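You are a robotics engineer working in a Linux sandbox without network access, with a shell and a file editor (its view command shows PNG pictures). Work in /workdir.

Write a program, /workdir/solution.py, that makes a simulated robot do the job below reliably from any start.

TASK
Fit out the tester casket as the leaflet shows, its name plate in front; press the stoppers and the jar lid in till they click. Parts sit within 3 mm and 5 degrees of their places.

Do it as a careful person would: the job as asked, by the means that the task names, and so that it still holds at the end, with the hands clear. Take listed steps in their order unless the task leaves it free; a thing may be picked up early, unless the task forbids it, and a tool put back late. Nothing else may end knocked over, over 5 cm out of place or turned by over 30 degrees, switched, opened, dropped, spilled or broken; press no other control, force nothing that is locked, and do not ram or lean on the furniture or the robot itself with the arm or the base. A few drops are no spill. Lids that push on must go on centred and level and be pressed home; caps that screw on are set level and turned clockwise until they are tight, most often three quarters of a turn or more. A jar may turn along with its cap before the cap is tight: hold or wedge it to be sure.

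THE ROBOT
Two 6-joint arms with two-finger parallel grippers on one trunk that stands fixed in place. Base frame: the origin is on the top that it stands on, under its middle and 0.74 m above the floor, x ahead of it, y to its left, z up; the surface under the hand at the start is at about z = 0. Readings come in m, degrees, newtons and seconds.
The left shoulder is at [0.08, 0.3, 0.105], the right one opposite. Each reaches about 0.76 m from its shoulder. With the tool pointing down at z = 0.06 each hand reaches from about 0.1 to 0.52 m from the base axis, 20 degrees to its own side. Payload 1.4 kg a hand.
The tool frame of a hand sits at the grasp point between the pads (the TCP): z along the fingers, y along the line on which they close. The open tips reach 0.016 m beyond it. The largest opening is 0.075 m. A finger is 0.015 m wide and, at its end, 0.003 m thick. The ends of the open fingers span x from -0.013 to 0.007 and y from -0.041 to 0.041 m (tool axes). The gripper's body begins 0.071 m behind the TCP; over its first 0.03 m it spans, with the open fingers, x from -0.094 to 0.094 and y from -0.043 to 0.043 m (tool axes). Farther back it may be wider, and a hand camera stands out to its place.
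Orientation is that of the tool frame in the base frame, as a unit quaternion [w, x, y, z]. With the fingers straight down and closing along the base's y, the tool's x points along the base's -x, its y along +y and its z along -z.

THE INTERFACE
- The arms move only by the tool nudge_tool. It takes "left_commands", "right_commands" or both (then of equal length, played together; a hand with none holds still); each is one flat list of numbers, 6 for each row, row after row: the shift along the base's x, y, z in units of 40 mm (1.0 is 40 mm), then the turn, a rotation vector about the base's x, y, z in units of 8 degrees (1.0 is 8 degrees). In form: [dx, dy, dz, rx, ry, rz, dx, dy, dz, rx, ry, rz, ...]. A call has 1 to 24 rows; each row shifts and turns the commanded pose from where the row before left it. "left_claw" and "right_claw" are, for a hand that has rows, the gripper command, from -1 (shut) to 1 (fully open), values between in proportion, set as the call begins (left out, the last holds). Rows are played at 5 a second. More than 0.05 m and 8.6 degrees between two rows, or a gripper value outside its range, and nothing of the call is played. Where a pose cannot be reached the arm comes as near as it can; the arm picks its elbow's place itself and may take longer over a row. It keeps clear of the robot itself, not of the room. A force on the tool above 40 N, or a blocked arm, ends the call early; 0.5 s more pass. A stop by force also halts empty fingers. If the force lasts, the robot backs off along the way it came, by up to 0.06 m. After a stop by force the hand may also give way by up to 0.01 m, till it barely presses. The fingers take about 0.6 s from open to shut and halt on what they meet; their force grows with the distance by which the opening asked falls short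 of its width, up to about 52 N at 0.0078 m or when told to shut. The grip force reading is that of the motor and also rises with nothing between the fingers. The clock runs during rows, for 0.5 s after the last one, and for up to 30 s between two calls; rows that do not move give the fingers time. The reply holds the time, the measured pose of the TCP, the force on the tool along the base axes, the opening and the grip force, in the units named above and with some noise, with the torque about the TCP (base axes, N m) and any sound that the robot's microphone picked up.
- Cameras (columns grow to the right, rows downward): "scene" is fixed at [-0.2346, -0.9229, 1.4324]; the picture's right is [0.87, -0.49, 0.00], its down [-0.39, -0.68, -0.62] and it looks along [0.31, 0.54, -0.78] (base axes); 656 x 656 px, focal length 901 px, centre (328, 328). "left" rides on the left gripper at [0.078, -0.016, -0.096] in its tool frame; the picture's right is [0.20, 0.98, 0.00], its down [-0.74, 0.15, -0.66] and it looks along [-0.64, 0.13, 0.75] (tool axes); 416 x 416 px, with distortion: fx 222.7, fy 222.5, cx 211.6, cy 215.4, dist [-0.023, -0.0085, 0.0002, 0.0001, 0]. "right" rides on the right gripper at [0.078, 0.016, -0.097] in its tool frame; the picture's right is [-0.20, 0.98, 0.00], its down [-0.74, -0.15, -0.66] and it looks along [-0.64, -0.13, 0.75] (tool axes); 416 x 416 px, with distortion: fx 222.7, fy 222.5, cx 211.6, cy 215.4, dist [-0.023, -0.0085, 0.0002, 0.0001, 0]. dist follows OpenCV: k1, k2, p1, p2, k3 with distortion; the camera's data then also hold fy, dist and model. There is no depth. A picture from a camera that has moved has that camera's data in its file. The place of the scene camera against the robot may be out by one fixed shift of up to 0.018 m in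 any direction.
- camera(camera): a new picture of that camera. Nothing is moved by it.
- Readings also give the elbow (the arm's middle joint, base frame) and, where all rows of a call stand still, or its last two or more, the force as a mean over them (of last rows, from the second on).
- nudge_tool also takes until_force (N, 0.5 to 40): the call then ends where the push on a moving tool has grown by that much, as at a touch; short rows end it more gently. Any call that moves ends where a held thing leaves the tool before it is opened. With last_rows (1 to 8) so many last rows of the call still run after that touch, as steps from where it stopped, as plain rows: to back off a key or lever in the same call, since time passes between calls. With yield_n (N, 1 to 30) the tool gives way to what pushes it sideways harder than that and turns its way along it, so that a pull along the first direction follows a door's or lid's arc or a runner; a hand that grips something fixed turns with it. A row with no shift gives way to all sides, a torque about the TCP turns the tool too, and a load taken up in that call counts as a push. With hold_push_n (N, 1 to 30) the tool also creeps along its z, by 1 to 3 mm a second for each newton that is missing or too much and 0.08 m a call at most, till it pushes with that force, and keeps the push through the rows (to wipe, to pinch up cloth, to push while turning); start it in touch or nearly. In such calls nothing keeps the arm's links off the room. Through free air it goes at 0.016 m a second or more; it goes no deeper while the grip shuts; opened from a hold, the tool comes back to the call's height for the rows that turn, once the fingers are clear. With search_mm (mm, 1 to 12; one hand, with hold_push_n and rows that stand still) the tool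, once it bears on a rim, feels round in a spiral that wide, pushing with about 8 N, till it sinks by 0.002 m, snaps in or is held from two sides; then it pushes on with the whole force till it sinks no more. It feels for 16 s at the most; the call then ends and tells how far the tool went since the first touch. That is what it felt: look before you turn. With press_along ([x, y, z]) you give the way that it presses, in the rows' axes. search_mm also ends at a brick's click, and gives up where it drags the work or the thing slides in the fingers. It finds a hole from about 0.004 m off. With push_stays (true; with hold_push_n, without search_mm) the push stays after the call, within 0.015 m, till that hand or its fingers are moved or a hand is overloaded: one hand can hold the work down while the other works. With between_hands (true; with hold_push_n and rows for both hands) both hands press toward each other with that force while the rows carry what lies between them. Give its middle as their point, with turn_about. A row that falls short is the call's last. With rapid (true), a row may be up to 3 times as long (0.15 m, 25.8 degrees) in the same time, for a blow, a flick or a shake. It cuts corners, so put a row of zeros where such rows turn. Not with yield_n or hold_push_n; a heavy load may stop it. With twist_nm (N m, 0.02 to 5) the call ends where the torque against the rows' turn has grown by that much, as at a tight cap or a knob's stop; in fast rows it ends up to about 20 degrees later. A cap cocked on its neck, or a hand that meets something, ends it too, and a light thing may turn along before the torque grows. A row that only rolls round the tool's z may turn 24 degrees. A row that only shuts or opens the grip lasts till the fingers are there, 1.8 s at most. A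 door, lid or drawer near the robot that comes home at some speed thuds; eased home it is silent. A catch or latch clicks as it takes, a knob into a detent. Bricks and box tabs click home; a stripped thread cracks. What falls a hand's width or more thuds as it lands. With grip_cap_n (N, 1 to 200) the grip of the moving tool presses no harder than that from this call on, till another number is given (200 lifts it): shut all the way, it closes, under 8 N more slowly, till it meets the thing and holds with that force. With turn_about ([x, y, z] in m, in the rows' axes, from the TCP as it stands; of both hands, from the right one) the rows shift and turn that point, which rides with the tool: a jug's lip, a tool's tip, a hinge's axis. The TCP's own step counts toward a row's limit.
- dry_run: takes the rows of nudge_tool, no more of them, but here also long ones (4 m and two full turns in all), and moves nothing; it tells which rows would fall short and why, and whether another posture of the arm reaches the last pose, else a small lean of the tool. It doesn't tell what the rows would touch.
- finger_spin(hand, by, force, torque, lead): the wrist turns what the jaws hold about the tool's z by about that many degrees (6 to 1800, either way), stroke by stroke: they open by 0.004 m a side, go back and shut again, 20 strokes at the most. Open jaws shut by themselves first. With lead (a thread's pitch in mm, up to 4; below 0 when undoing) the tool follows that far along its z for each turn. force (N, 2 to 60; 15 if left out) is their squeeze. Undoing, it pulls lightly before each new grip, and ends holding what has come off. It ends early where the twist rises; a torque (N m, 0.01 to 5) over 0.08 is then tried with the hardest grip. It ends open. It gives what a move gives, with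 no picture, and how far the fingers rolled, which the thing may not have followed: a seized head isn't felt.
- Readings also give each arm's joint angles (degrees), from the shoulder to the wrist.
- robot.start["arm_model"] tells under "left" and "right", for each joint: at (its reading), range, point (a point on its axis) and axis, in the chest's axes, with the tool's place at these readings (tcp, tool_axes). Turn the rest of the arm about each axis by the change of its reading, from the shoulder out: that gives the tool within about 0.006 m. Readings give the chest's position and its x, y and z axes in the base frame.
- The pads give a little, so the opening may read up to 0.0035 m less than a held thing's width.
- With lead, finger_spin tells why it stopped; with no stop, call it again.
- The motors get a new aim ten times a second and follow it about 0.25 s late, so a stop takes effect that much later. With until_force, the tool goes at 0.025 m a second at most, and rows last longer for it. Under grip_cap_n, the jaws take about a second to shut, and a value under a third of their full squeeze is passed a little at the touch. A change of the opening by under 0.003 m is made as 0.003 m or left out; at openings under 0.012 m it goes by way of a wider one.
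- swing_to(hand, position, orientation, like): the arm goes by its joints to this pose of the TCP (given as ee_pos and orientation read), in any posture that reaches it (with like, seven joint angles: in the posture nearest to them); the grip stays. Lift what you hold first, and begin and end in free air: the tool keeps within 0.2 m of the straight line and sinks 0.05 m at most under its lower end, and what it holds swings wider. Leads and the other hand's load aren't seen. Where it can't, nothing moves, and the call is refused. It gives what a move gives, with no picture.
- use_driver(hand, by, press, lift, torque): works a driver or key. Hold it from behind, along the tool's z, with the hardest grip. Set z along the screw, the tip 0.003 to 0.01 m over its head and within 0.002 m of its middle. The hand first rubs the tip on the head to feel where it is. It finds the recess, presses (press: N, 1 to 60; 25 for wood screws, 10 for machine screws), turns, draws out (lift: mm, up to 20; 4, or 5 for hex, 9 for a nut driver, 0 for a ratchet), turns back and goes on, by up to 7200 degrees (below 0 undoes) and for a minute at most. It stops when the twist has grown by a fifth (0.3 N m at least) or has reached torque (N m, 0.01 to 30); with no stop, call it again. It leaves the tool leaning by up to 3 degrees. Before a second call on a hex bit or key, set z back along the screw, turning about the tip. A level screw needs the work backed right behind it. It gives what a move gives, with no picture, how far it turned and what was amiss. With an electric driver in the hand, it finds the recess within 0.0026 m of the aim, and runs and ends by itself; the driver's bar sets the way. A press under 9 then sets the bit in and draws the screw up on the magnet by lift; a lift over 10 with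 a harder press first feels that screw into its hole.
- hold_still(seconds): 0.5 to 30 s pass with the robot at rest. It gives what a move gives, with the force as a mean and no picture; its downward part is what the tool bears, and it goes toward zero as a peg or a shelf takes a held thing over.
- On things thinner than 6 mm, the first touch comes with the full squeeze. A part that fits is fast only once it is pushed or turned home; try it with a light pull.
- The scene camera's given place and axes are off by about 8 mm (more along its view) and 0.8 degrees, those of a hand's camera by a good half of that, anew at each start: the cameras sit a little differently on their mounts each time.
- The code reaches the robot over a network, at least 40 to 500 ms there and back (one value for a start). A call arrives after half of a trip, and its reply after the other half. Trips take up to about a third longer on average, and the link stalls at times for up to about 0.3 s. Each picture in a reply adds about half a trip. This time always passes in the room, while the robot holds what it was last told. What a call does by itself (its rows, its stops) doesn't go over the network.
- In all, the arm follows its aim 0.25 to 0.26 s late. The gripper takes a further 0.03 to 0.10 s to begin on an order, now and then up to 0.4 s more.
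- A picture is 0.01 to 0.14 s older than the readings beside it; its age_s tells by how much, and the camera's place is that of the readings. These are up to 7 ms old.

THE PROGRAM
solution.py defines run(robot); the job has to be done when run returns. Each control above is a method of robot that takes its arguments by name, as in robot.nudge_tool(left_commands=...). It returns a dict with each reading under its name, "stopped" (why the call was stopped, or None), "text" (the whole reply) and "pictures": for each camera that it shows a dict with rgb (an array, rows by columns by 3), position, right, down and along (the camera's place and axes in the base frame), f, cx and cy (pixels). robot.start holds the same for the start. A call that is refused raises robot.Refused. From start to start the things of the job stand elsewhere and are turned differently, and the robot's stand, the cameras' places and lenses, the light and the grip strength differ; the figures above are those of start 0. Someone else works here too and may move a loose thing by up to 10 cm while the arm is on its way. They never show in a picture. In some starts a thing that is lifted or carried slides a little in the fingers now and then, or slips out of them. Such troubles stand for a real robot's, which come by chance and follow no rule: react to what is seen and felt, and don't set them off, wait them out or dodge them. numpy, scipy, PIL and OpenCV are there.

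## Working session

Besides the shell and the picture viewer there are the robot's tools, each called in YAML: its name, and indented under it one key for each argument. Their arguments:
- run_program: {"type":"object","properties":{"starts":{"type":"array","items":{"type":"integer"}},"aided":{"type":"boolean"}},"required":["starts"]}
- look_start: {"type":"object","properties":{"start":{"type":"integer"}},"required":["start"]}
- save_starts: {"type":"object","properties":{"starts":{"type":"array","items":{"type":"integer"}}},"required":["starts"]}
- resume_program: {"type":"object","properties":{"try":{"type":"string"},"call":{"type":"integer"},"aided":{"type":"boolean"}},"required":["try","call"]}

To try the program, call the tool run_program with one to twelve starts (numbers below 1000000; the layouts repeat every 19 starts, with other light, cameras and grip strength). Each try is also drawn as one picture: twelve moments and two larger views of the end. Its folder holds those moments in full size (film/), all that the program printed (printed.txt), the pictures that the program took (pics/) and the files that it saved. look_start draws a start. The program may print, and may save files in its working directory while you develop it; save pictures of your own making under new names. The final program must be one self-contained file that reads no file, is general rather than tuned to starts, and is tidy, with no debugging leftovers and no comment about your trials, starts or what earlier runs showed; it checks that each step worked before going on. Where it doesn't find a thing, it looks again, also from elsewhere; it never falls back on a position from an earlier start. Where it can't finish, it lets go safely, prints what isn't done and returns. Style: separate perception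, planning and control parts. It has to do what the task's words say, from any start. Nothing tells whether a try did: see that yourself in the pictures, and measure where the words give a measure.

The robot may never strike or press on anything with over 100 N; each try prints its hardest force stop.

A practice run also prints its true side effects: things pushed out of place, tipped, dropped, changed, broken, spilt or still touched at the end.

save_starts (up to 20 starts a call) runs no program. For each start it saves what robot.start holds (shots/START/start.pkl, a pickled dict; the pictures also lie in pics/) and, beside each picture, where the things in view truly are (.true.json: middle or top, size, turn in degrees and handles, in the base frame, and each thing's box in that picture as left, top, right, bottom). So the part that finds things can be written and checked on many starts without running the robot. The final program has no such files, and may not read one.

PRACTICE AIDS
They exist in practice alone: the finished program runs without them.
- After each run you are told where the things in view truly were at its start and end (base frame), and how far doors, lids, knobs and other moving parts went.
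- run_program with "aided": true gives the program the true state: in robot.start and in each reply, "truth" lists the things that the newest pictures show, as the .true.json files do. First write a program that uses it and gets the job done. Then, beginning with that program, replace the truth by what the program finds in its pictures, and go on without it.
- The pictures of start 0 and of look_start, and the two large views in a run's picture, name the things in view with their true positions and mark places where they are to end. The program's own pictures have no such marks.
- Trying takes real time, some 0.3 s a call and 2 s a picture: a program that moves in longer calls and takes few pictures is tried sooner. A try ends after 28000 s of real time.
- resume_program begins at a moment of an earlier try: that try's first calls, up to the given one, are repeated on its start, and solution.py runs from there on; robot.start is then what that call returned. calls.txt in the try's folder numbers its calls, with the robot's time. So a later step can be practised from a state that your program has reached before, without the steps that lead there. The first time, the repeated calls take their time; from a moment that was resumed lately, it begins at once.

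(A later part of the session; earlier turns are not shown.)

```bash
cd /workdir && cat src/f_find.py src/g_plan.py
```

```text
# ======================================================================================
# Perception: finding the things
# ======================================================================================

GRID = 3 * MM
TABLE_GRID = np.stack(np.meshgrid(np.arange(-0.07, 0.72, GRID), np.arange(-0.63, 0.63, GRID), indexing="ij"), -1)


@dataclass
class Sign:
    """How a thing shows from above: flat patches of paint (None is the colour in its name)."""

    stance: np.ndarray
    patches: list
    yaws: np.ndarray = (0,)  # the turns of the patches to try
    twist: float = 1.0  # how far its true turn may be from theirs


SIGNS = {
    CASKET: [Sign(UPRIGHT, [("rosewood", block(93, 51, 30, 30))], np.arange(0, 180, 5), 4)],
    LEAFLET: [Sign(UPRIGHT, [("white", block(25, 212, 5, 5, x=25))], np.arange(-20, 21, 2), 2)],
    DIVIDER_RACK: [Sign(UPRIGHT, [("wood", block(104, 60, 18, 18))], np.arange(0, 180, 4), 3)],
    STOPPER_RACK: [Sign(UPRIGHT, [("wood", block(126, 19, 18, 18))], np.arange(0, 180, 3), 2)],
    DECANTER: [Sign(UPRIGHT, [(None, drum(17, 30, 30))], twist=25)],
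    JAR: [Sign(UPRIGHT, [("dark", drum(14, 54, 54))])],
    FUNNEL: [Sign(UPRIGHT, [("copper", drum(15, 6, 6))])],
    LID: [Sign(UPRIGHT, [("white", drum(16, 10, 10))])],
    STOPPER: [Sign(LYING_STOPPER, [("gold", block(10, 7, 10, 10, x=-3, rounding=5)),
                                   ("white", block(4, 4, 10, 10, x=12))], np.arange(0, 360, 15), 10)],
}


def table_colour(views):
    points = np.c_[TABLE_GRID[40:190:3, 15:-15:3].reshape(-1, 2), np.zeros(50 * 130)]
    colours = np.vstack([view.lookup(view.smooth, view.project(points[unhidden(view, points, ())])) for view in views])
    greys = colours.mean(1, keepdims=True) + 1
    return np.median(colours / greys, 0) * np.median(greys)


def paint_share(views, points, paint, others):
    """The share of the paint where the views show the points, and in how many views that is."""
    seen = [view.lookup(painted(view, paint), view.project(points[unhidden(view, points, others)])) for view in views]
    count = sum(map(len, seen))
    return sum(map(np.sum, seen)) / max(count, 1), count / len(points)


def paint_map(views, paint, level, others):
    """For each cell of the table's grid at a level, the share of the views in which it has the paint."""
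    points = np.c_[TABLE_GRID.reshape(-1, 2), np.full(TABLE_GRID.size // 2, level)]
    total, weights = np.zeros(len(points)), np.full(len(points), 1e-3)
    for view in views:
        free = view.clear.copy()
        for other in others:
            free &= ~view.outline(apply(other.pose, other.shape.corners), 1)
        cells = np.flatnonzero(unit(points - view.eye) @ view.pose[:3, 2] > 0.6)
        pixels = view.project(points[cells])
        weight = view.lookup(free, pixels) * unit(view.eye - points[cells])[:, 2] ** 3
        total[cells] += weight * view.lookup(painted(view, paint), pixels)
        weights[cells] += weight
    return (total / (weights + 0.03)).reshape(TABLE_GRID.shape[:2]).astype(np.float32)


def likely_spots(views, thing, sign, others, count):
    """The spots where the sign's patches fit best, with none of their paint round them."""
    scores = np.zeros((len(sign.yaws),) + TABLE_GRID.shape[:2], np.float32)
    for paint, patch in sign.patches:
        shares = paint_map(views, paint or thing.name.split()[0], patch[2], others)
        reach = int((np.linalg.norm(np.abs(patch[:2]) + patch[3:5]) + 0.016) / GRID)
        cells = np.stack(np.mgrid[-reach:reach + 1, -reach:reach + 1, :1], -1)[:, :, 0] * GRID + patch[2] * UP
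        for score, yaw in zip(scores, sign.yaws):
            away = Shape([patch]).distance(apply(turn("z", -yaw), cells))
            inside, around = away < 1e-6, (away > 5 * MM) & (away < 14 * MM)
            score += cv2.filter2D(shares, -1, inside / inside.sum() - around / around.sum()) / len(sign.patches)
    best = scores.max(0)
    peaks = np.argwhere((best == ndimage.maximum_filter(best, 9)) & (best > 0.1))
    peaks = sorted(map(tuple, peaks), key=lambda peak: -best[peak])[:count]
    return [(best[peak], on_table(*TABLE_GRID[peak], sign.yaws[scores[:, peak[0], peak[1]].argmax()])) for peak in peaks]


def confirm(views, thing, others, twist):
    """Fit the thing in the views that show most of it; gives the share of its edges that they bear out."""

    def worth(view):
        shown = unhidden(view, apply(thing.pose, thing.shape.skin), in_front(view, thing, others)).mean()
        return shown**2 * np.sqrt(abs(unit(view.eye - thing.middle)[2])) / np.linalg.norm(view.eye - thing.middle)

    ranked = sorted(((worth(view), index) for index, view in enumerate(views)), reverse=True)
    supports, slack = [], 6.0
    for value, index in ranked[:3]:
        if value > max(0.3 * ranked[0][0], 0.1):
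            fit = measure(views[index], thing, others, slack, twist)
            supports.append(fit.merit)
            if supports[-1] > 0.5 and slack > 2.5:
                thing.pose, slack, twist = flattened(fit.pose @ invert(thing.stance)) @ thing.stance, 2.5, min(twist, 4)
    return (max(supports) + np.mean(supports)) / 2 if supports else 0.0


def overlaps(thing, others):
    points = apply(thing.pose, 0.8 * thing.shape.skin + 0.2 * thing.shape.middle)
    points = points[points[:, 2] > 21 * MM] if thing.stance is IN_STOPPER_RACK or thing.stance is IN_DIVIDER_RACK else points
    return any(other.shape.distance(apply(invert(other.pose), points)).min() < -0.5 * MM for other in others)


def guesses(views, thing, others, count, hints):
    """Poses worth a closer look: score by colour, pose, stance, and doubt about the turn."""
    for sign in SIGNS.get(thing.shape, ()):
        for score, spot in likely_spots(views, thing, sign, others, count):
            yield score, spot @ sign.stance, sign.stance, sign.twist
    for spot, stance, paint in hints:
        share, _ = paint_share(views, apply(spot @ stance, thing.shape.middle[None] + 7 * MM * UP), paint, others)
        yield share, spot @ stance, stance, 2.0


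def find(views, missing, others, hints=()):
    """Look for things that are all alike, and give the best places found to as many of them as there are."""
    found = []
    for score, pose, stance, twist in guesses(views, missing[0], others, 2 * len(missing) + 2, hints):
        guess = Thing(missing[0].name, missing[0].shape, pose, stance)
        support = confirm(views, guess, others, twist) if score > 0.25 else 0.0
        note("find", guess.name, guess.spot[:2, 3], heading(guess.spot[:3, 0]), score, support) if score > 0.4 else 0  # DEV
        if support > 0.55 and score + 1.5 * support > 1.42:
            found.append((score + 1.5 * support, guess))
    missing, others = list(missing), list(others)
    for _, guess in sorted(found, key=lambda entry: -entry[0]):
        if missing and not overlaps(guess, others):
            others.append(missing.pop(0))
            others[-1].pose, others[-1].stance = guess.pose, guess.stance


def free_fit(view, model, expected, covariance):
    """Search by the covariance, then let go of it, so that the fit says what the picture alone says."""
    start = locate(view, model, expected, covariance, samples=4800, keep=8).pose
    return refine(view, model, start, spread(8, 8, 8, 4, 4, 4))


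def spot_casket(view, others):
    """The casket's pose from one view whose own pose may be some degrees out, or None."""
    for score, spot in likely_spots([view], Thing("", CASKET), SIGNS[CASKET][0], others, 3):
        fit = free_fit(view, model_of(view, Thing("", CASKET, spot), others), spot, spread(8, 8, 7, 2.2, 2.2, 5))
        note("spot", spot[:2, 3], score, fit.support, fit.count)  # DEV
        if fit.support > 0.7 and fit.count > 120 and abs(fit.pose[2, 3]) < 0.03:
            return fit.pose
    return None


def plate_evidence(views, casket, others):
    """Above 0 if the name plate is on the casket's -y side, as its frame has it; below 0 if on the other."""
    evidence = 0.0
    for side in (1, -1):
        points = apply(casket.pose, [(x * MM, -side * 51.5 * MM, z * MM) for x in range(-36, 37, 4) for z in (12, 20, 28)])
        facing = [view for view in views if unit(view.eye - points.mean(0)) @ casket.pose[:3, 1] * side < -0.25]
        share, count = paint_share(facing, points, "gold", [other for other in others if other is not casket])
        note("plate", side, share, count)  # DEV
        evidence += side * (min(share, 0.4) - 0.2) / 0.2 * min(count, 1.0)
    return evidence


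class Bench:
    """All that is known of the things on the table."""

    RACK_SLOTS = {LONG_DIVIDER: [at(0, 48, 0)], SHORT_DIVIDER: [at(-52, 0, 0), at(52, 0, 0), at(0, -48, 0)]}
    RACK_HOLES = [at(x, 0, 0) for x in range(-105, 106, 42)]

    def __init__(self):
        self.casket, self.leaflet = Thing("casket", CASKET), Thing("leaflet", LEAFLET)
        self.divider_rack, self.stopper_rack = Thing("divider rack", DIVIDER_RACK), Thing("stopper rack", STOPPER_RACK)
        self.fixtures = [self.leaflet, self.divider_rack, self.stopper_rack]
        self.parts = ([Thing("long divider", LONG_DIVIDER)] + [Thing("short divider", SHORT_DIVIDER) for _ in range(3)]
                      + [Thing(f"{colour} decanter", DECANTER) for colour in COLOURS]
                      + [Thing("jar", JAR), Thing("funnel", FUNNEL), Thing("lid", LID)]
                      + [Thing("stopper", STOPPER) for _ in range(6)])
        self.stands = [Thing("pole", POLE, np.eye(4))] + [Thing("arm's foot", ARM_FOOT, on_table(*base[:2]))
                                                          for base in ARM_BASES.values()]

    @property
    def things(self):
        return [self.casket] + self.fixtures + self.parts

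    @property
    def known(self):
        return [thing for thing in self.things if thing.pose is not None]

    def besides(self, thing):
        return [other for other in self.known if other is not thing]

    @property
    def missing(self):
        return [thing for thing in self.things if thing.pose is None]

    def loose(self, name=None):
        return [part for part in self.parts if part.place is None and name in (None, part.name)]

    def fitted(self, name):
        return next((part for part in self.parts if part.place is not None and part.name == name), None)

    def move_casket(self, pose):
        """Put the casket and all that is in it at the pose; None if it is lost."""
        self.casket.pose = pose
        for part in self.parts:
            if part.place is not None:
                part.pose = None if pose is None else pose @ part.place

    def find(self, views, wanted):
        """Look in the views for those of the wanted things that have no place."""
        for name, alike in itertools.groupby([thing for thing in wanted if thing.pose is None], lambda thing: thing.name):
            alike = list(alike)
            find(views, alike, self.known + self.stands, self._hints(alike[0].shape))
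            if alike[0] is self.divider_rack and self.divider_rack.pose is not None:
                self._turn_rack(views)

    def _hints(self, shape):
        if shape is STOPPER and self.stopper_rack.pose is not None:
            return [(self.stopper_rack.pose @ hole, IN_STOPPER_RACK, "gold") for hole in self.RACK_HOLES]
        if shape in self.RACK_SLOTS and self.divider_rack.pose is not None:
            return [(self.divider_rack.pose @ slot, IN_DIVIDER_RACK, "pale") for slot in self.RACK_SLOTS[shape]]
        return ()

    def _turn_rack(self, views):
        """The rack alone looks the same both ways round; the long divider tells which way it stands."""

        def support(pose):
            guess = Thing("", LONG_DIVIDER, pose @ self.RACK_SLOTS[LONG_DIVIDER][0] @ IN_DIVIDER_RACK, IN_DIVIDER_RACK)
            return confirm(views, guess, self.known, 1.0)

        note("rack", [support(self.divider_rack.pose @ turn("z", yaw)) for yaw in (0, 180)])  # DEV
        self.divider_rack.pose = max((self.divider_rack.pose @ turn("z", yaw) for yaw in (0, 180)), key=support)
# ======================================================================================
# Planning: clearances and paths
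# ======================================================================================


class Trouble(Exception):
    """A step did not work out."""


class Stuck(Trouble):
    """There is no plan for a step as things stand."""


def gaps(points, radii, things):
    """For each set of balls (sets by balls by 3), its gap to each of the things and to the table."""
    flat, sizes = points.reshape(-1, 3), np.tile(radii, len(points))
    result = np.full((len(things), len(points)), 0.03)
    for row, thing in zip(result, things):
        middle, reach = thing.middle, thing.shape.radius + 0.03
        near = np.flatnonzero(np.abs(flat[:, 0] - middle[0]) < reach + sizes)
        near = near[np.linalg.norm(flat[near] - middle, axis=1) < reach + sizes[near]]
        np.minimum.at(row, near // len(radii), thing.shape.distance(apply(invert(thing.pose), flat[near])) - sizes[near])
    return np.c_[result.T, (points[..., 2] - np.where(radii > 0, radii, -6 * MM)).min(1)]


@dataclass
class Load:
    """A held thing in the tool's frame: points on its skin, and its axis that has to stay near upright."""

    points: np.ndarray = field(default_factory=lambda: np.zeros((0, 3)))
    up: np.ndarray = None

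    @classmethod
    def of(cls, thing, grip):
        """The load of a thing in whose frame the tool has the pose grip."""
        return cls(apply(invert(grip), thing.shape.skin), grip[2, :3] if thing.shape in (CASKET, JAR) else None)


NO_LOAD = Load()


class Reach:
    """What one arm can do among the things, without moving it."""

    def __init__(self, side, calibration):
        self.side, self.calibration, self.linkage = side, calibration, calibration.linkages[side]

    def angles(self, tools):
        return self.calibration.angles(self.side, tools)

    def tools(self, angles):
        return self.calibration.tool(Posture(self.side, angles))

    def clearance(self, angles, opening, things, load=NO_LOAD):
        """For each posture, the gaps of the hand, the arm and its load: to each thing, the table and the arm itself."""
        tools, (upper, fore, wrist, _) = self.tools(angles), self.linkage.links(angles)
        lens = self.calibration.mount(self.side)[:3, 3] + [0.006, 0, -0.008]
        skin = np.vstack([both_fingers(FINGER_SKIN, opening), load.points])
        balls = np.vstack([HAND_BALLS, np.r_[lens, 0.021]])
        hand = apply(tools, balls[:, :3])
        forearm = np.stack([wrist[:, :3, 3] + share * (fore - wrist)[:, :3, 3] for share in (0, 0.25, 0.5)], 1)
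        gap = gaps(np.concatenate([apply(tools, skin), hand, forearm], 1),
                   np.r_[np.zeros(len(skin)), balls[:, 3], 0.045, 0.04, 0.04], things)
        own = apply(invert(upper), hand)
        own[..., 2] -= np.clip(own[..., 2], 0, self.linkage.UPPER)
        return np.c_[gap, (np.linalg.norm(own, axis=-1) - balls[:, 3] - 0.046).min(1)]

    def risk(self, tools, opening, things, load=NO_LOAD, least=2 * MM):
        """A cost for each row of tool poses that the hand has to pass; infinite where it cannot."""
        angles = self.angles(tools)
        margin = self.linkage.margin(angles).min(1)
        good = np.flatnonzero(margin > 2.5)
        cost = np.full(len(tools), np.inf)
        if len(good):
            gap = self.clearance(angles[good].reshape(-1, 6), opening, things, load).reshape(len(good), -1).min(1)
            cost[good] = np.where(gap > least, 2 * np.exp(-gap / 0.005), np.inf) + 1.5 * np.exp(-margin[good] / 5)
        return cost

    def vantages(self, target, distances, opening, things, load=NO_LOAD):
        """Postures that put the target in the clear part of the picture, and the camera's places in them."""
        pitch, side, roll = np.meshgrid((-55, -40, -25, -10, 5, 20), (-30, -15, 0, 15, 30), np.arange(-100, 101, 25))
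        turns = turn("z", heading(target - self.linkage.base)) @ turn("y", pitch) @ turn("x", side) @ turn("z", roll)
        turns, mount = (turns @ FINGERS_DOWN).reshape(-1, 4, 4), self.calibration.mount(self.side)
        tools = np.vstack([shift(target) @ turns @ shift(-apply(mount, distance * unit(np.array([0, -0.38, 1]))))
                           for distance in distances])
        tools = tools[self.risk(tools[:, None], opening, things, load, least=0.016) < 0.7]
        return self.angles(tools), apply(tools, mount[:3, 3])

    def _vias(self, start, goal):
        """Postures over both ends and over the way between them, with the hand's pitch kept as far as may be."""
        random = np.random.default_rng(0)
        lifts = np.array([(6, 0), (12, 4), (20, 10), (30, 22), (18, -6), (35, 10), (45, 35)])
        lifts = np.vstack([lifts, lifts, random.uniform((2, -10), (45, 35), (70, 2))])
        shares = np.r_[np.zeros(7), np.ones(7), random.choice([0, 0, 0.5, 1, 1], 70)]
        vias = start + shares[:, None] * (goal - start) + lifts @ [[0, -1, 0, 1, 0, 0], [0, 0, 1, -1, 0, 0]]
        vias[14:] += random.normal(size=(70, 6)) * [20, 0, 0, 4, 8, 20]
        hubs = [(swing, *bend, *wrist) for swing in np.linspace(start[0], goal[0], 3) for wrist in (start[4:], goal[4:])
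                for bend in ((0, 100, 78), (-12, 105, 65), (15, 80, 75), (0, 90, 55))]
        return np.clip(np.vstack([vias, hubs]), self.linkage.LOW + 3, self.linkage.HIGH - 3)

    def route(self, start, goal, opening, things, load=NO_LOAD):
        """Corners in joint space of a way that keeps clear of the things."""
        ends = self.tools(np.array([start, goal]))[:, :3, 3]
        room = self.clearance(np.array([start, goal]), opening, things, load)

        def shortfall(path):
            tools = self.tools(path)
            away = np.linalg.norm(tools[:, None, :3, 3] - ends, axis=-1)
            wanted = np.minimum(0.016, (room - 0.3 * np.abs(room) - MM + 0.25 * away[..., None]).min(1))
            tipped = -1 if load.up is None else 0.1 * (np.cos(22 * DEG) - tools[:, 2, :3] @ load.up)
            return np.maximum((wanted - self.clearance(path, opening, things, load)).max(1), tipped)

        vias = self._vias(start, goal)
        corners = np.vstack([start, goal, vias[shortfall(vias) <= 0]])
        costs = 10 + np.linalg.norm((corners[:, None] - corners) * [1, 1, 1, 0.6, 0.6, 0.4], axis=-1)
        checked = set()
        while len(checked) < 400:
            lengths, previous = dijkstra(costs, indices=1, return_predecessors=True)
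            if np.isinf(lengths[0]):
                break
            way = [0]
            while way[-1] != 1:
                way.append(previous[way[-1]])
            leg = next((leg for leg in zip(way, way[1:]) if leg not in checked), None)
            if leg is None:
                return corners[way[1:]]
            first, last = corners[list(leg)]
            short = shortfall(np.linspace(first, last, int(np.abs(last - first).max() / 1.5) + 2)).max()
            if short > 0:
                costs[leg] = costs[leg[::-1]] = costs[leg] + (3e4 * short if short < 0.007 else np.inf)
            checked |= {leg, leg[::-1]}
        raise Stuck(f"no clear way for the {self.side} arm")
```

```bash
cd /workdir && cat src/h_grasp.py src/m_arm.py
```

```text
# ======================================================================================
# Planning: grasps, places and transfers
# ======================================================================================

RISE = 28 * MM  # how far above its grasp the hand looks at a part, and lifts it


@dataclass
class Grasp:
    """A way to hold a part."""

    pinch: np.ndarray  # the tool's axes at the point between the pads, in the part's frame
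    width: float
    bite: float  # how far that point is from the fingertips
    aside: float  # how far off it the open hand comes down, to get a finger in beside a neighbour
    cost: float

    @property
    def closed(self):
        return self.pinch @ shift(-1 * MM, 0, self.bite - 16 * MM)

    @property
    def tool(self):
        return self.closed @ shift(0, self.aside, 0)

    @property
    def tilt(self):
        return 180 - tilt_of(self.pinch)


def grasps(frame, width, bite, tilts, yaws=(0,), asides=(0,), cost=0.0):
    """Grasps (sizes in mm) from above the frame, with the camera on its -x side; a tilt lowers the camera."""
    return [Grasp(frame @ turn("z", yaw) @ turn("y", -tilt) @ FINGERS_DOWN, width * MM, bite * MM, aside * MM, cost)
            for yaw in yaws for tilt in tilts for aside in asides]


@dataclass
class Handling:
    """How a kind of part is held and put down."""

    grasps: list
    period: float  # the turn about its z after which it is the same again
    rests: list  # the stances in which it may be put aside, the best first, and the turns to try for each
    weight: float = 0.0  # newtons

    @property
    def twins(self):
        return turn("z", np.arange(0, 360, self.period))


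def leaning(radius, angle):
    """The stance of a round foot on its rim, from which it falls upright."""
    return at(radius, 0, 0) @ turn("y", angle) @ at(-radius, 0, 0)


def lying(radius, height):
    return at(0, 0, radius) @ turn("y", -90) @ at(0, 0, -height / 2)


TILTS, ACROSS, ALL_ROUND = (-15, 0, 15, 30, 42), (-120, -105, -90, -75, -60, 75, 90, 105, 120), range(-180, 180, 15)
ANY_WAY = range(0, 360, 20)
HANDLING = {
    CASKET: Handling([grasp for side in (1, -1) for x, y, yaws, cost in ((87.5, 0, (90, 270), 0.5), (-21, 45.5, (0, 180), 0),
                                                                         (0, 45.5, (0, 180), 0), (21, 45.5, (0, 180), 0))
                      for grasp in grasps(at(x * side, y * side, 30), 11, 9, (0, 15, 30), yaws, cost=cost)],
                     360, [(UPRIGHT, range(0, 360, 45))], weight=6.0),
    LONG_DIVIDER: Handling(grasps(at(-21, 0, 23), 4, 7, (-10, 0, 15, 30)), 180, [(UPRIGHT, range(0, 180, 30))]),
    SHORT_DIVIDER: Handling(grasps(at(-22, 0, 24), 4, 6, (-10, 0, 15, 30)) + grasps(at(18, 0, 24), 4, 6, (0, 15, 30), cost=0.5),
                            180, [(UPRIGHT, range(0, 180, 30))]),
    DECANTER: Handling(grasps(at(0, 0, 56), 18.6, 5, TILTS, range(0, 90, 15))
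                       + grasps(at(0, 0, 56), 18.6, 5, (-55, -45, -30, 60, 90), range(0, 90, 30), cost=2)
                       + grasps(at(0, 0, 34), 35, 7, range(-105, 106, 15), cost=2)
                       + grasps(at(0, 0, 11) @ turn("y", 180), 35, 7, range(-60, 61, 15), cost=2),
                       90, [(UPRIGHT, (0, 30, 60)), (leaning(17.5, 15), ANY_WAY), (lying(17.5, 50), ANY_WAY)], weight=0.7),
    JAR: Handling(grasps(at(0, 0, 47), 35.4, 7, TILTS) + grasps(at(0, 0, 42), 35.4, 5, range(-105, 106, 15), cost=2)
                  + grasps(at(0, 0, 11) @ turn("y", 180), 35.4, 5, range(-60, 61, 15), cost=2),
                  15, [(UPRIGHT, (0,)), (leaning(17.5, 15), ANY_WAY), (lying(17.5, 56), ANY_WAY)], weight=0.5),
    FUNNEL: Handling(grasps(at(0, 0, 45), 6.3, 7, TILTS) + grasps(at(0, 0, 38), 7, 4, (-75, -60, -45, -30, 60, 90), cost=2),
                     15, [(UPRIGHT, (0,)), (leaning(17.5, 25), ANY_WAY)]),
    LID: Handling(grasps(at(0, 0, 20), 12, 5, TILTS[:-1]) + grasps(at(0, 0, 8), 35, 4, ALL_ROUND, cost=2),
                  15, [(UPRIGHT, (0,)), (leaning(15, 35), ANY_WAY)]),
    STOPPER: Handling(grasps(at(0, 0, 18), 17.6, 4.5, (-45, *ACROSS)) + grasps(at(0, 0, 21), 17.6, 5, (-15, 0, 15))
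                      + grasps(at(0, 0, 18), 17.6, 3.5, (-30, 30, 50, -135, 135, -155, 155, 180), cost=1.5)
                      + grasps(at(0, 0, 18), 17.6, 4.5, ACROSS, asides=(-4.5, 4.5), cost=1)
                      + grasps(at(0, 0, 4), 10.6, 4, (-90, -105, -120, 105, 120), cost=1.5)
                      + grasps(at(0, 0, 19) @ turn("x", 90), 37, 4.5, (-15, 0, 15), (0, 180), cost=3),
                      15, [(LYING_STOPPER, ANY_WAY), (UPRIGHT, (0,))]),
}


@dataclass
class Move:
    """One carry of a thing by one hand."""

    cost: float
    side: str
    thing: Thing
    grasp: Grasp
    opening: float
    end: np.ndarray
    twins: tuple  # the turns of the thing, at the start and at the end, for which the grasp is meant
    rise: float  # how far above its end the thing is brought first
    stance: np.ndarray = None  # its stance at the end, if that is a stop on the table and not its goal


class Planner:
    """Chooses hand, grasp and, where one carry will not do, a stop on the table."""

    CASKET_SPOT = np.array([0.21, 0.0])
    STOP_COST = 1.5
    SPARES = (13 * MM, 7 * MM)  # how much wider than a part the fingers open: as a rule, and where room is short

    def __init__(self, calibration, bench):
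        self.bench, self.reaches = bench, {side: Reach(side, calibration) for side in SIDES}
        self.reserved = []

    def obstacles(self, side, leaving_out=None, wary=False):
        """What the arm has to keep clear of; wary adds all the room where an unseen part may be."""
        other = next(name for name in SIDES if name != side)
        rooms = [(ROUND_POLE, UPRIGHT), (BACK_WALL, UPRIGHT), (ROUND_PARKED_ARM, on_table(*ARM_BASES[other][:2], 55 * SIDES[other]))]
        rooms += [(ROUND_FOOT, on_table(*base[:2])) for base in ARM_BASES.values()]
        rooms += [(OVER_TABLE, UPRIGHT)] * wary + [(BEFORE_LEAFLET, UPRIGHT)] * (self.bench.leaflet.pose is None)
        return self.bench.besides(leaving_out) + [Thing("", *room) for room in rooms]

    def casket_spot(self):
        """Where the casket is to stand, in reach of both hands with its plate to the robot, and the parts in the way."""
        options = []
        for dx, dy in itertools.product((0, 0.01, 0.02, 0.035, -0.01), np.arange(-0.06, 0.061, 0.01)):
            spot = Thing("", CASKET, on_table(*(self.CASKET_SPOT + [dx, dy]), -90))
            blocking = [thing for thing in self.bench.besides(self.bench.casket) if footprint_gap(thing, spot) < 0.014]
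            cost = np.hypot(2 * dx, dy) + sum(0.02 if thing.shape in HANDLING else 1 for thing in blocking)
            options.append((cost, len(options), spot, blocking))
        _, _, spot, blocking = min(options)
        self.reserved = [spot]
        return spot.pose, [thing for thing in blocking if thing.shape in HANDLING]

    def _costs(self, side, thing, poses, rise, spare, choice=None):
        """For each grasp and each pose the least cost of holding the thing there, and its turn for that."""
        handling = HANDLING[thing.shape]
        choice = choice or handling.grasps
        tools = poses[:, None] @ handling.twins @ np.array([grasp.tool for grasp in choice])[:, None, None]
        tilt, lean = 180 - tilt_of(tools), np.abs(tools[..., 2, 1])
        costs, widths = np.full(tilt.shape, np.inf), np.array([grasp.width for grasp in choice])
        for width in set(widths):
            fair = (tilt < 50) & (lean < 0.3 + 0.2 * thing.fallen) & (widths == width)[:, None, None]
            rows = np.stack([tools[fair], upwards(rise) @ tools[fair]], 1)
            costs[fair] = self.reaches[side].risk(rows, width + spare, self.obstacles(side, thing), least=0.4 * (spare - 7 * MM))
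        costs += 0.012 * tilt + 3 * lean
        return costs.min(2), handling.twins[costs.argmin(2)]

    def _picks(self, thing, spare):
        """For each hand, the grasps in which it can take the thing: with their cost and the thing's turn."""
        picks = {}
        for side in SIDES:
            costs, twins = self._costs(side, thing, thing.pose[None], RISE, spare)
            picks[side] = [(grasp, cost + grasp.cost, twin) for grasp, cost, twin
                           in zip(HANDLING[thing.shape].grasps, costs[:, 0], twins[:, 0]) if np.isfinite(cost)]
        return {side: found for side, found in picks.items() if found}

    def _moves(self, thing, picks, ends, rise, spare, stance=None):
        """All single carries to one of the ends, by cost."""
        moves = []
        for side, found in picks.items():
            puts, twins = self._costs(side, thing, ends, rise, spare, [grasp for grasp, _, _ in found])
            for index, end in np.argwhere(np.isfinite(puts)):
                grasp, cost, twin = found[index]
                moves.append(Move(cost + puts[index, end], side, thing, grasp, max(grasp.width + spare, 13 * MM),
                                  ends[end], (twin, twins[index, end]), rise, stance))
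        return sorted(moves, key=lambda move: move.cost)

    def regrip(self, thing):
        """The most upright grasp of a part where it is, for pressing on it."""
        for spare in self.SPARES:
            moves = [move for move in self._moves(thing, self._picks(thing, spare), thing.pose[None], RISE, spare)
                     if move.grasp.cost == 0 and move.grasp.tilt < 20]
            if moves:
                return min(moves, key=lambda move: move.cost + 0.1 * move.grasp.tilt)
        raise Stuck(f"no way to press the {thing.name}")

    def free_spots(self, thing, towards):
        """Places on the table with room round them, those that make for a short way first."""
        cells = np.array(list(itertools.product(np.arange(0.1, 0.47, 0.015), np.arange(-0.48, 0.49, 0.015), [0.005])))
        others = self.bench.besides(thing) + self.reserved + self.bench.stands
        room = np.min([other.shape.distance(apply(invert(other.pose), cells)) for other in others], 0)
        room -= thing.shape.radius if thing.shape.radius > 0.045 else 0.022
        way = np.linalg.norm(cells - thing.middle, axis=1) + np.linalg.norm(cells - towards, axis=1)
        costs = np.where(room > 0.016, way + 0.5 * np.exp(-room / 0.03), np.inf)
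        while np.isfinite(costs.min()):
            cell = cells[costs.argmin()]
            costs[np.linalg.norm(cells - cell, axis=1) < 0.05] = np.inf
            yield cell[:2]

    def _onward(self, thing, rests, goal, rise, spare):
        """For each pose of rest, the least cost of one more carry: to the goal, or else just away."""
        grasps, costs = HANDLING[thing.shape].grasps, []
        for side in SIDES:
            puts = np.array([grasp.cost for grasp in grasps])
            puts = puts if goal is None else puts + self._costs(side, thing, goal[None], rise, spare)[0][:, 0]
            choice = [grasp for grasp, cost in zip(grasps, puts) if np.isfinite(cost)]
            if choice:
                costs.append(self._costs(side, thing, rests, RISE, spare, choice)[0] + puts[np.isfinite(puts), None])
        return np.vstack([np.full(len(rests), np.inf), *costs]).min(0)

    def _stops(self, thing, picks, goal, rise, spare):
        """Carries to a stop on the table, in the best stance that can be had."""
        moves = []
        for rank, (stance, yaws) in enumerate(HANDLING[thing.shape].rests if picks else ()):
            for tried, spot in enumerate(self.free_spots(thing, thing.middle if goal is None else goal[:3, 3])):
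                if tried > 30 or (moves and tried > min(3 * min(move.cost for move in moves) - 6, 12)):
                    break
                rests = np.array([on_table(*spot, yaw) for yaw in yaws]) @ stance
                carries = self._moves(thing, picks, rests, RISE, spare, stance)
                onward = self._onward(thing, rests, None if rank else goal, rise, spare) if carries else ()
                for rest, cost in zip(rests, onward):
                    for move in [move for move in carries if np.isfinite(cost) and (move.end == rest).all()][:2]:
                        move.cost += cost + self.STOP_COST + 0.03 * tried
                        moves.append(move)
            if moves:
                break
        return moves

    def _passable(self, move):
        reach, tool = self.reaches[move.side], move.grasp.closed
        poses = np.array([upwards(RISE) @ move.thing.pose, upwards(move.rise) @ move.end])
        ends = reach.angles(poses @ np.array(move.twins) @ tool)
        try:
            reach.route(*ends, move.grasp.width, self.obstacles(move.side, move.thing), Load.of(move.thing, tool))
        except Stuck:
            return False
        return True

    def plan(self, thing, goal=None, rise=RISE, eager=False):
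        """The next carry on the thing's way to the goal, or just out of the way. Eager spares a stop if it can."""
        for spare in self.SPARES:
            picks, moves = self._picks(thing, spare), []
            if goal is not None and not thing.fallen:
                moves = [move for move in self._moves(thing, picks, goal[None], rise, spare) if move.grasp.cost < 1]
            if not moves or moves[0].cost > (8 if eager or thing.stance is IN_DIVIDER_RACK else 3):
                moves += self._stops(thing, picks, goal, rise, spare)
            move = next(filter(self._passable, sorted(moves, key=lambda move: move.cost)[:8]), None)
            if move:
                return move
        raise Stuck(f"no way to carry the {thing.name}")

    def put_away(self, move):
        """The rest of a carry that is given up: to a stop on the table."""
        moves = self._stops(move.thing, {move.side: [(move.grasp, 0.0, move.twins[0])]}, None, RISE, self.SPARES[0])
        if not moves:
            raise Stuck(f"no place to put the {move.thing.name} down")
        return min(moves, key=lambda move: move.cost)

    def plan_any(self, things, goal, rise, eager):
        """The next carry for the first of the things that has one."""
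        for thing in things:
            with contextlib.suppress(Stuck):
                return self.plan(thing, goal, rise, eager)
        raise Stuck(f"no way to carry the {things[0].name}" if things else "the part was not found")


def footprint_gap(thing, other):
    """How far a thing is from another on the table's plane."""
    points = apply(thing.pose, thing.shape.skin) * [1, 1, 0] + 5 * MM * UP
    return other.shape.distance(apply(invert(other.pose), points)).min()
# ======================================================================================
# Control: one arm
# ======================================================================================


def read_tool(reply, side):
    tool = shift(reply[f"{side}_ee_pos"])
    tool[:3, :3] = Rotation.from_quat(np.roll(reply[f"{side}_orientation"], -1)).as_matrix()
    return tool


class Arm:
    """Plays paths of the true tool as rows, leading each joint by what friction and load hold it back."""

    LAG = np.array([0.28, 0.65, 0.62, 0.45, 0.45, 0.42])
    STIFFNESS = np.array([80, 80, 80, 10, 10, 10]) * DEG  # N m a degree
    WIDEST = 0.075

    def __init__(self, robot, side, calibration, reply):
        self.robot, self.side, self.calibration, self.reply = robot, side, calibration, reply
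        self.linkage = calibration.linkages[side]
        self.angles = self.linkage.inverse(read_tool(reply, side))
        self.aim = self.commanded = self.angles
        self.play, self.asked_opening = np.zeros(6), self.WIDEST
        self.force, self.force_point = 0.0, np.zeros(3)  # the upward force that the tool is to bear, and where
        self.sounds = []
        self.table_colour = None

    def reading(self, name):
        return np.asarray(self.reply[f"{self.side}_{name}"], float)

    def _torques(self, angles):
        return self.linkage.torques(angles, self.force * UP, apply(self.linkage.forward(angles), self.force_point))

    @property
    def posture(self):
        return Posture(self.side, self.angles, self.play, self._torques(self.angles))

    @property
    def tool(self):
        return self.calibration.tool(self.posture)

    @property
    def opening(self):
        return float(self.reading("grip_width"))

    def clicked(self, since):
        return any(word in sound for sound in self.sounds[since:] for word in ("snap", "click"))

    def _moved_to(self, angles):
        self.play = np.clip(self.play + (angles - self.angles) / 0.2, -1, 1)
        self.angles = angles

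    def _take(self, reply):
        self.reply = reply
        self.sounds.append(reply.get("heard") or "")
        self._moved_to(self.linkage.inverse(read_tool(reply, self.side)))

    def _rows(self, commands):
        poses = self.linkage.forward(np.vstack([self.commanded, commands]))
        turns = Rotation.from_matrix(poses[1:, :3, :3] @ np.swapaxes(poses[:-1, :3, :3], 1, 2)).as_rotvec()
        return np.c_[np.diff(poses[:, :3, 3], axis=0) / 0.04, turns / (8 * DEG)]

    def send(self, aims, rest=2, **options):
        """Command joint angles row by row, with rows of rest after them."""
        commands = np.clip(aims - self._torques(aims) / self.STIFFNESS, self.linkage.LOW + 0.5, self.linkage.HIGH - 0.5)
        commands[:, 2] = np.maximum(commands[:, 2], self.linkage.CRANK + 6)
        lengths = np.linalg.norm(self._rows(commands).reshape(-1, 2, 3), axis=-1) / [1.1, 1.0]
        starts = np.vstack([self.commanded, commands])
        rows = np.vstack([np.linspace(start, end, int(length) + 2)[1:]
                          for start, end, length in zip(starts, commands, lengths.max(1))] + [commands[-1]] * rest)
        for first in range(0, len(rows), 24):
            part = rows[first:first + 24]
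            reply = self.robot.nudge_tool(**{f"{self.side}_commands": self._rows(part).ravel().tolist()}, **options)
            fault = reply["stopped"] or next((f"{key}: {reply[key]}" for key in reply if "out of reach" in key), None)
            for aim in () if fault else part - commands[-1] + aims[-1]:
                self._moved_to(np.clip(self.angles, aim - self.LAG, aim + self.LAG))
            self._take(reply)
            self.aim, self.commanded = aims[-1], part[-1]
            if fault:
                self.aim = self.commanded = self.angles
                self.pin()
                raise Trouble(f"the {self.side} arm was stopped ({fault})")

    def pin(self):
        """Give the commanded pose outright; after a stop, or many steps, the robot's own is no longer the same."""
        tool = self.linkage.forward(self.commanded)
        with contextlib.suppress(self.robot.Refused):
            self._take(self.robot.swing_to(hand=self.side, position=tool[:3, 3].tolist(),
                                           orientation=np.roll(Rotation.from_matrix(tool[:3, :3]).as_quat(), 1).tolist(),
                                           like=self.reading("joint angles").tolist()))

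    def _led(self, path):
        """Aims that draw the joints along a path of joint angles."""
        lead, aims = np.clip(self.aim - self.angles, -self.LAG, self.LAG), []
        for step, angles in zip(np.diff(np.vstack([self.angles, path]), axis=0), path):
            lead = np.clip(lead + 5 * step, -self.LAG, self.LAG)
            aims.append(angles + lead)
        return np.array(aims)

    def swing(self, corners, pace=1.0):
        """Go straight by the joints from corner to corner."""
        path = [self.angles]
        for corner in corners:
            poses = self.linkage.forward(np.linspace(path[-1], corner, 11))
            steps = to_twist(invert(poses[:-1]) @ poses[1:]).reshape(-1, 2, 3)
            count = int(10 * (np.linalg.norm(steps, axis=-1) / [0.034, 6.5 * DEG]).max() / pace) + 1
            path += list(np.linspace(path[-1], corner, count + 1)[1:]) + [corner]
        self.send(self._led(np.array(path[1:])), rest=1)

    def follow(self, tools):
        """Go through true poses of the tool, one a row."""
        plain = self.calibration.angles(self.side, tools)
        if self.linkage.margin(plain).min() < -4:
            raise Trouble(f"the {self.side} arm cannot reach there")
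        plays, play = [], self.play
        for step in np.diff(np.vstack([self.angles, plain]), axis=0):
            play = np.clip(play + step / 0.4, -1, 1)
            plays.append(play)
        self.send(self._led(self.calibration.angles(self.side, tools, np.array(plays), self._torques(plain))))

    def glide(self, tool, stride=0.008):
        """Go along the straight line."""
        step = to_twist(invert(self.tool) @ tool)
        count = int(max(np.linalg.norm(step[:3]) / stride, np.linalg.norm(step[3:]) / (4 * DEG))) + 1
        self.follow(between(self.tool, tool, count))

    def settle(self, tool, point=np.zeros(3), tolerance=0.8 * MM):
        """Glide to a pose in free air, and again while a point (in the tool's frame) stays off its place."""
        for _ in range(4):
            self.glide(tool)
            if np.linalg.norm(apply(self.tool, point) - apply(tool, point)) < tolerance:
                break

    def relax(self):
        """Stop pushing on anything."""
        self.force = 0.0
        self.send(self.angles[None], rest=1)

    def grip(self, opening):
        if abs(opening - self.asked_opening) > MM:
            self.asked_opening = opening
            self.send(self.aim[None], rest=1, **{f"{self.side}_claw": 2 * opening / self.WIDEST - 1})

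    def look(self):
        view = View(self.robot.camera(camera=self.side)["pictures"][self.side])
        self._moved_to(self.linkage.inverse(view.pose @ invert(self.calibration.mounts[self.side])))
        view.posture, view.table_colour = self.posture, self.table_colour
        view.pose = self.calibration.camera(view.posture)
        view.cover_hand(self.tool, self.opening)
        return view
```

```bash
cd /workdir && cat src/n_rig.py; cat dev/devrun.py dev/sm.py dev/ed.py
```

```text
# ======================================================================================
# Control: both arms, and looking about
# ======================================================================================


@dataclass
class Hold:
    """A thing in the hand. A grip is the tool's pose in the thing's frame."""

    move: Move
    closed_on: np.ndarray  # the grip as the fingers closed
    grip: np.ndarray  # the grip as last seen

    @property
    def thing(self):
        return self.move.thing


class Rig:
    """The two arms and what is known. One arm works at a time; the other waits at its side."""

    PARKING = {side: shift(0.2, 0.46 * sign, 0.14) @ turn("z", 50 * sign) @ FINGERS_DOWN for side, sign in SIDES.items()}

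    def __init__(self, robot):
        reply = robot.hold_still(seconds=0.5)
        tools = {side: read_tool(reply, side) for side in SIDES}
        linkages = {side: Linkage(base) for side, base in ARM_BASES.items()}
        mounts = {side: invert(tools[side]) @ View(robot.camera(camera=side)["pictures"][side]).pose for side in SIDES}
        self.calibration = Calibration(linkages, mounts, {side: linkages[side].inverse(tools[side]) for side in SIDES})
        self.arms = {side: Arm(robot, side, self.calibration, reply) for side in SIDES}
        self.arm, self.hold = self.arms["left"], None
        self.bench = Bench()
        self.planner = Planner(self.calibration, self.bench)

    @property
    def reach(self):
        return self.planner.reaches[self.arm.side]

    @property
    def load(self):
        return Load.of(self.hold.thing, self.hold.grip) if self.hold else NO_LOAD

    @property
    def held_pose(self):
        return self.arm.tool @ invert(self.hold.grip)

    def obstacles(self, wary=False):
        return self.planner.obstacles(self.arm.side, self.hold and self.hold.thing, wary)

    def travel(self, angles):
        """Go to a posture by a clear way; while a thing is missing, high over the table if that can be done."""
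        try:
            way = self.reach.route(self.arm.angles, angles, self.arm.opening, self.obstacles(bool(self.bench.missing)), self.load)
        except Stuck:
            way = self.reach.route(self.arm.angles, angles, self.arm.opening, self.obstacles(), self.load)
        self.arm.swing(way, pace=0.6 if self.hold else 1.0)

    def hover(self, tool):
        """Travel to a pose from which fine moves are to start."""
        self.travel(self.reach.angles(tool))
        self.arm.pin()

    def can_pass(self, tools, opening, leaving_out):
        things = self.planner.obstacles(self.arm.side, leaving_out)
        return np.isfinite(self.reach.risk(np.array([tools]), opening, things, least=-MM)[0])

    def park(self):
        self.travel(self.reach.angles(self.PARKING[self.arm.side]))

    def use(self, side):
        if side != self.arm.side:
            self.park()
            self.arm = self.arms[side]

    def look(self):
        view = self.arm.look()
        if self.hold:
            self.hold.thing.pose = self.held_pose
        return view


class Lookout:
    """Moves the cameras to find and measure things, and calibrates the arms on the casket."""

    SURVEY = np.array([(0.3, 0.05), (0.5, 0.08), (0.35, 0.3), (0.55, 0.3), (0.45, 0.5), (0.2, 0.5), (0.22, 0.2), (0.1, 0.08)])
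    AROUND = np.array([(0, 0), (0.07, 0.07), (-0.07, 0.07), (-0.07, -0.07), (0.07, -0.07)])
    NEAR, FAR = (0.18, 0.21), (0.28, 0.34)

    def __init__(self, rig):
        self.rig, self.bench, self.calibration = rig, rig.bench, rig.calibration
        self.landmark, self.random = None, np.random.default_rng(0)

    def look_at(self, spot, distances, unlike=(), scatter=0.0):
        """A view of a spot on the table: steep, or from a posture unlike the given ones. None if there is none."""
        rig, target = self.rig, np.r_[spot, 0.025]
        opening = rig.arm.opening if rig.hold else Arm.WIDEST
        angles, eyes = rig.reach.vantages(target, distances, opening, rig.obstacles(wary=True), rig.load)
        costs = (np.arccos(unit(eyes - target)[:, 2]) / DEG - 100 * np.linalg.norm(eyes - target, axis=1)
                 + 0.05 * np.abs(angles - rig.arm.angles).max(1) + scatter * self.random.normal(size=len(eyes)))
        if len(unlike):
            costs = -np.linalg.norm((angles[:, None] - unlike) * [1, 1, 1, 1, 1.5, 0.6], axis=-1).min(1)
        for index in np.argsort(costs)[:3]:
            with contextlib.suppress(Stuck):
                rig.travel(angles[index])
                if not rig.hold:
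                    rig.arm.grip(opening)
                view = rig.look()
                if view.table_colour is None:
                    view.table_colour = table_colour([view])
                return view
        return None

    def survey(self, scatter=0.0):
        """Views of the working arm's half of the table."""
        spots = self.SURVEY * [1, SIDES[self.rig.arm.side]] + 0.003 * scatter * self.random.normal(size=self.SURVEY.shape)
        views = list(filter(None, [self.look_at(spot, self.FAR, scatter=scatter) for spot in spots]))
        self.rig.arm.table_colour = table_colour(views)
        return views

    def both_sides(self):
        """Work with each arm in turn, the one that is out first."""
        for side in sorted(SIDES, key=lambda side: side != self.rig.arm.side):
            self.rig.use(side)
            yield side

    def refresh(self, views):
        """Bring earlier views up to what is now known of the arms and the light."""
        for view in views:
            view.pose, view.table_colour = self.calibration.camera(view.posture), self.rig.arms[view.posture.side].table_colour
        return views

    def _sight_fingers(self, view):
        bare, edges = copy.copy(view), both_fingers(FINGER_EDGES, self.rig.arm.opening)
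        bare.clear = np.ones_like(view.clear)
        fit = locate(bare, lambda _: edges, self.rig.arm.tool, self.calibration.uncertainty(view.posture, None))
        fit = refine(bare, lambda _: edges, fit.pose, spread(3, 3, 3, 2, 2, 2))
        note("fingers", fit.support)  # DEV
        if fit.support > 0.7:
            self.calibration.observe(view.posture, None, invert(view.pose) @ fit.pose, fit.information)
            view.pose = self.calibration.camera(view.posture)

    def _sight_casket(self, view, others):
        expected, doubt = self.calibration.place(self.landmark), self.calibration.uncertainty(view.posture, self.landmark)
        fit = free_fit(view, model_of(view, Thing("", CASKET, expected), others), expected, doubt)
        miss = to_twist(invert(expected) @ fit.pose)
        surprise = np.sqrt(miss @ fit.information @ np.linalg.solve(np.eye(6) + doubt @ fit.information, miss))
        note("sight", view.posture.side, fit.support, fit.count, surprise, miss[:3] / MM)  # DEV
        if fit.support < 0.65 or fit.count < 80 or surprise > 7:
            return False
        self.calibration.observe(view.posture, self.landmark, invert(view.pose) @ fit.pose, fit.information)
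        return True

    def _take_bearing(self, view, before):
        """Calibrate on the casket in the view. Where it is not as before, it becomes a new landmark."""
        others = self.bench.besides(self.bench.casket) + self.bench.stands
        if self.landmark is None or not self._sight_casket(view, others):
            pose = spot_casket(view, others)
            if pose is None:
                return False
            self.landmark = self.calibration.add_landmark(pose)
            if not self._sight_casket(view, others):
                return False
        pose = self.calibration.place(self.landmark)
        self.bench.move_casket(pose if before is None or pose[:3, 0] @ before[:3, 0] > 0 else pose @ turn("z", 180))
        return True

    def find_casket(self):
        """Look for the casket with the working arm, first round where it was."""
        before = self.bench.casket.pose
        spots = np.vstack([([0.38, 0] if before is None else before[:2, 3]) + self.AROUND,
                           self.SURVEY * [1, SIDES[self.rig.arm.side]]])
        self.bench.move_casket(None)
        for spot in spots:
            view = self.look_at(spot, self.FAR)
            if view and self._take_bearing(view, before):
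                return
        self.bench.move_casket(before)
        raise Trouble("the casket was not found")

    def calibrate(self, count=6):
        """Look at the casket from postures that are as unlike as may be; gives the views of it where it now is."""
        self.find_casket()
        views, postures = [], []
        while len(views) < count and len(postures) < 3 * count:
            view, landmark = self.look_at(self.bench.casket.pose[:2, 3], self.NEAR, np.array(postures)), self.landmark
            if view is None:
                break
            if len(postures) % 3 == 0:
                self._sight_fingers(view)
            postures.append(view.posture.angles)
            if self._take_bearing(view, self.bench.casket.pose):
                views.append(view)
            else:
                self.find_casket()
            if self.landmark is not landmark:
                views.clear()
        self.calibration.polish()
        return views

    def face_plate(self, views):
        """Turn the casket's frame so that the name plate is on its -y side, looking further if the views leave doubt."""
        casket, postures = self.bench.casket, []
        for _ in range(8):
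            evidence = plate_evidence(self.refresh(views), casket, self.bench.known)
            if abs(evidence) > 0.5:
                return self.bench.move_casket(casket.pose @ turn("z", 180 * (evidence < 0)))
            views = views + list(filter(None, [self.look_at(casket.pose[:2, 3], self.FAR, np.array(postures))]))
            postures.append(self.rig.arm.angles)
        raise Trouble("the name plate was not seen")

    def get_bearings(self):
        """Calibrate both arms, and find all things."""
        views, close = [], {}
        for _ in self.both_sides():
            seen = self.calibrate()
            close.setdefault(self.landmark[0], []).extend(seen)
            views += self.survey()
        self.bench.find(self.refresh(views), self.bench.things)
        self.face_plate(close[self.landmark[0]])
        self.search(self.bench.missing)

    def search(self, things, rounds=2):
        """Look all over the table for those of the things that are missing, from other places each time."""
        for _ in range(rounds):
            if any(thing.pose is None for thing in things):
                views = [view for _ in self.both_sides() for view in self.survey(scatter=10)]
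                self.bench.find(views, self.bench.missing)

    def find_again(self, thing):
        """Find a thing that is not where it was."""
        note("LOST", thing.name, thing.pose[:3, 3])  # DEV
        if thing is self.bench.casket:
            return self.find_casket()
        spots, thing.pose, thing.place = thing.middle[:2] + self.AROUND, None, None
        self.bench.find(list(filter(None, [self.look_at(spot, self.FAR) for spot in spots])), self.bench.missing)
        self.search([thing])

    def measure(self, view, thing, slack, twist):
        """Correct the thing's pose from the view, if it shows there."""
        fit = measure(view, thing, self.bench.known + self.bench.stands, slack, twist)
        note("measure", thing.name, fit.support, fit.tint, fit.count, (fit.pose - thing.pose)[:3, 3] / MM, to_twist(invert(thing.pose) @ fit.pose)[3:] / DEG)  # DEV
        if fit.merit < 0.5:
            return False
        if thing is self.bench.casket:
            self.bench.move_casket(fit.pose)
        else:
            thing.pose = fit.pose
        if thing.place is not None:
            thing.place = invert(self.bench.casket.pose) @ thing.pose
        return True

    def check(self, part):
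        """Whether a part shows in the casket where it is believed to be, from here or from nearby."""
        view, postures = self.rig.look(), []
        while view and len(postures) < 4:
            if self.measure(view, self.bench.casket, 2, 1) and self.measure(view, part, 1.2, 2):
                return True
            view = self.look_at(part.middle[:2], self.NEAR, np.array(postures))
            postures.append(self.rig.arm.angles)
        return False

    def measure_grip(self, view):
        """Correct the grip from the view."""
        hold, tool = self.rig.hold, self.rig.arm.tool
        thing, pinch = hold.thing, hold.move.grasp.pinch
        thing.pose = tool @ invert(hold.closed_on)
        fit = measure_held(view, thing, self.bench.known, pinch)
        note("grip", thing.name, fit.support, fit.tint, fit.count, to_twist(invert(pinch) @ invert(fit.pose) @ thing.pose @ pinch) / np.repeat([MM, DEG], 3))  # DEV
        thing.pose, hold.grip = fit.pose, invert(fit.pose) @ tool
import numpy as np,time,traceback,pickle,sys,types,io,rec
def fmt(x):
    if isinstance(x,(float,np.floating)): return '%.2f'%x
    if isinstance(x,(np.ndarray,list)):
        x=np.asarray(x,float);return '['+' '.join(('%.3f' if np.abs(x).max()<.8 and x.size<4 else '%.1f')%v for v in x.ravel())+']'
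    return str(x)
class P(pickle.Pickler):
    def persistent_id(s,o): return s.ids.get(id(o))
class U(pickle.Unpickler):
    def persistent_load(s,k): return s.objs[k]
    def find_class(s,m,n): return s.G[n] if n in s.G and isinstance(s.G[n],type) else super().find_class(m,n)
def shared(G,r):
    d={k:v for k,v in G.items() if type(v).__name__=='Shape' or (isinstance(v,np.ndarray) and v.shape==(4,4))};d['robot']=r
    d.update({k:v for k,v in G.items() if isinstance(v,type) and v.__module__==G['__name__']})
    return d
def dump(G,r,job,name):
    with open(name,'wb') as f:
        p=P(f);p.ids={id(v):k for k,v in shared(G,r).items()};p.dump((job,r.n))
def restore(G,r,path):
    u=U(open('/workdir/runs/'+path,'rb'));u.G=G;u.objs=shared(G,r);return u.load()
def wrap(G,args):
    real=G['run']
    def run(robot):
        r=rec.Rec(robot);log=open('log.txt','w');t0=time.process_time();last=[]
        def note(*a):
            if a[0]=='STEP':
                dump(G,r,a[-1],'state%04d.pkl'%r.n);a=a[:-1]
            s='%d %s'%(r.n,' '.join(map(fmt,a)))
            if a[0]=='STEP': s+=' (t %.0f cpu %.0f)'%(r.time,time.process_time()-t0)
            if a[0] in('grip','in','measure') and r.truth and r.start.get('truth'):
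                nm=a[1].split(' in ')[0];m=[t for t in r.truth if t['name'].endswith(nm)]
                if len(m)==1 or nm=='stopper': s+=' |T '+';'.join('%s %d %d'%(fmt(t['centre']),t['yaw'],t['tilt']) for t in m if len(m)==1 or t['centre'][2]>.03)
            log.write(s+'\n');log.flush()
            if a[0] in('LOST','TROUBLE'): last.append(s)
        G['note']=note
        try:
            if args and args[0].endswith('.pkl'):
                job,r.n=restore(G,r,args[0]);exec(open('/workdir/dev/resume.py').read(),G,dict(job=job,args=args[1:],r=r))
            else: real(r)
        except Exception as e:
            log.write(traceback.format_exc());print('EXC',r.n,repr(e)[:300],[f.name+':%d'%f.lineno for f in traceback.extract_tb(e.__traceback__)][2:])
        for s in last[:6]: print(s[:150])
        print('calls',r.n,'t %.0f cpu %.0f'%(r.time,time.process_time()-t0));log.close()
    return run
"""sm.py NNN : one short summary per start of a run"""
import sys,glob,re
for d in sorted(sum([glob.glob(f'/workdir/runs/{a}_start*') for a in sys.argv[1:]],[])):
    try: L=open(d+'/log.txt').read().splitlines()
    except Exception: continue
    steps=[l for l in L if ' STEP ' in l];bad=[re.sub(r'TROUBLE ','',l)[:70] for l in L if 'TROUBLE' in l or 'LOST' in l]
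    c=lambda s:sum(s in l for l in L)
    print(d.split('/')[-1],'steps',len(steps),'snap',sum(l.endswith('snap') for l in L),'enter',c(' entered '),'stops',c(' set down '),'slot',c(' slot '),steps[-1].split('(')[-1],'|','; '.join(bad)[:600])
def sub(path, old, new, count=1):
    path='/workdir/src/'+path
    s=open(path).read(); assert s.count(old)>=1,(path,old); open(path,'w').write(s.replace(old,new,count))
def cut(path, start, end, new):
    path='/workdir/src/'+path
    s=open(path).read(); a=s.index(start); b=s.index(end,a) if end else len(s); open(path,'w').write(s[:a]+new+s[b:])
```

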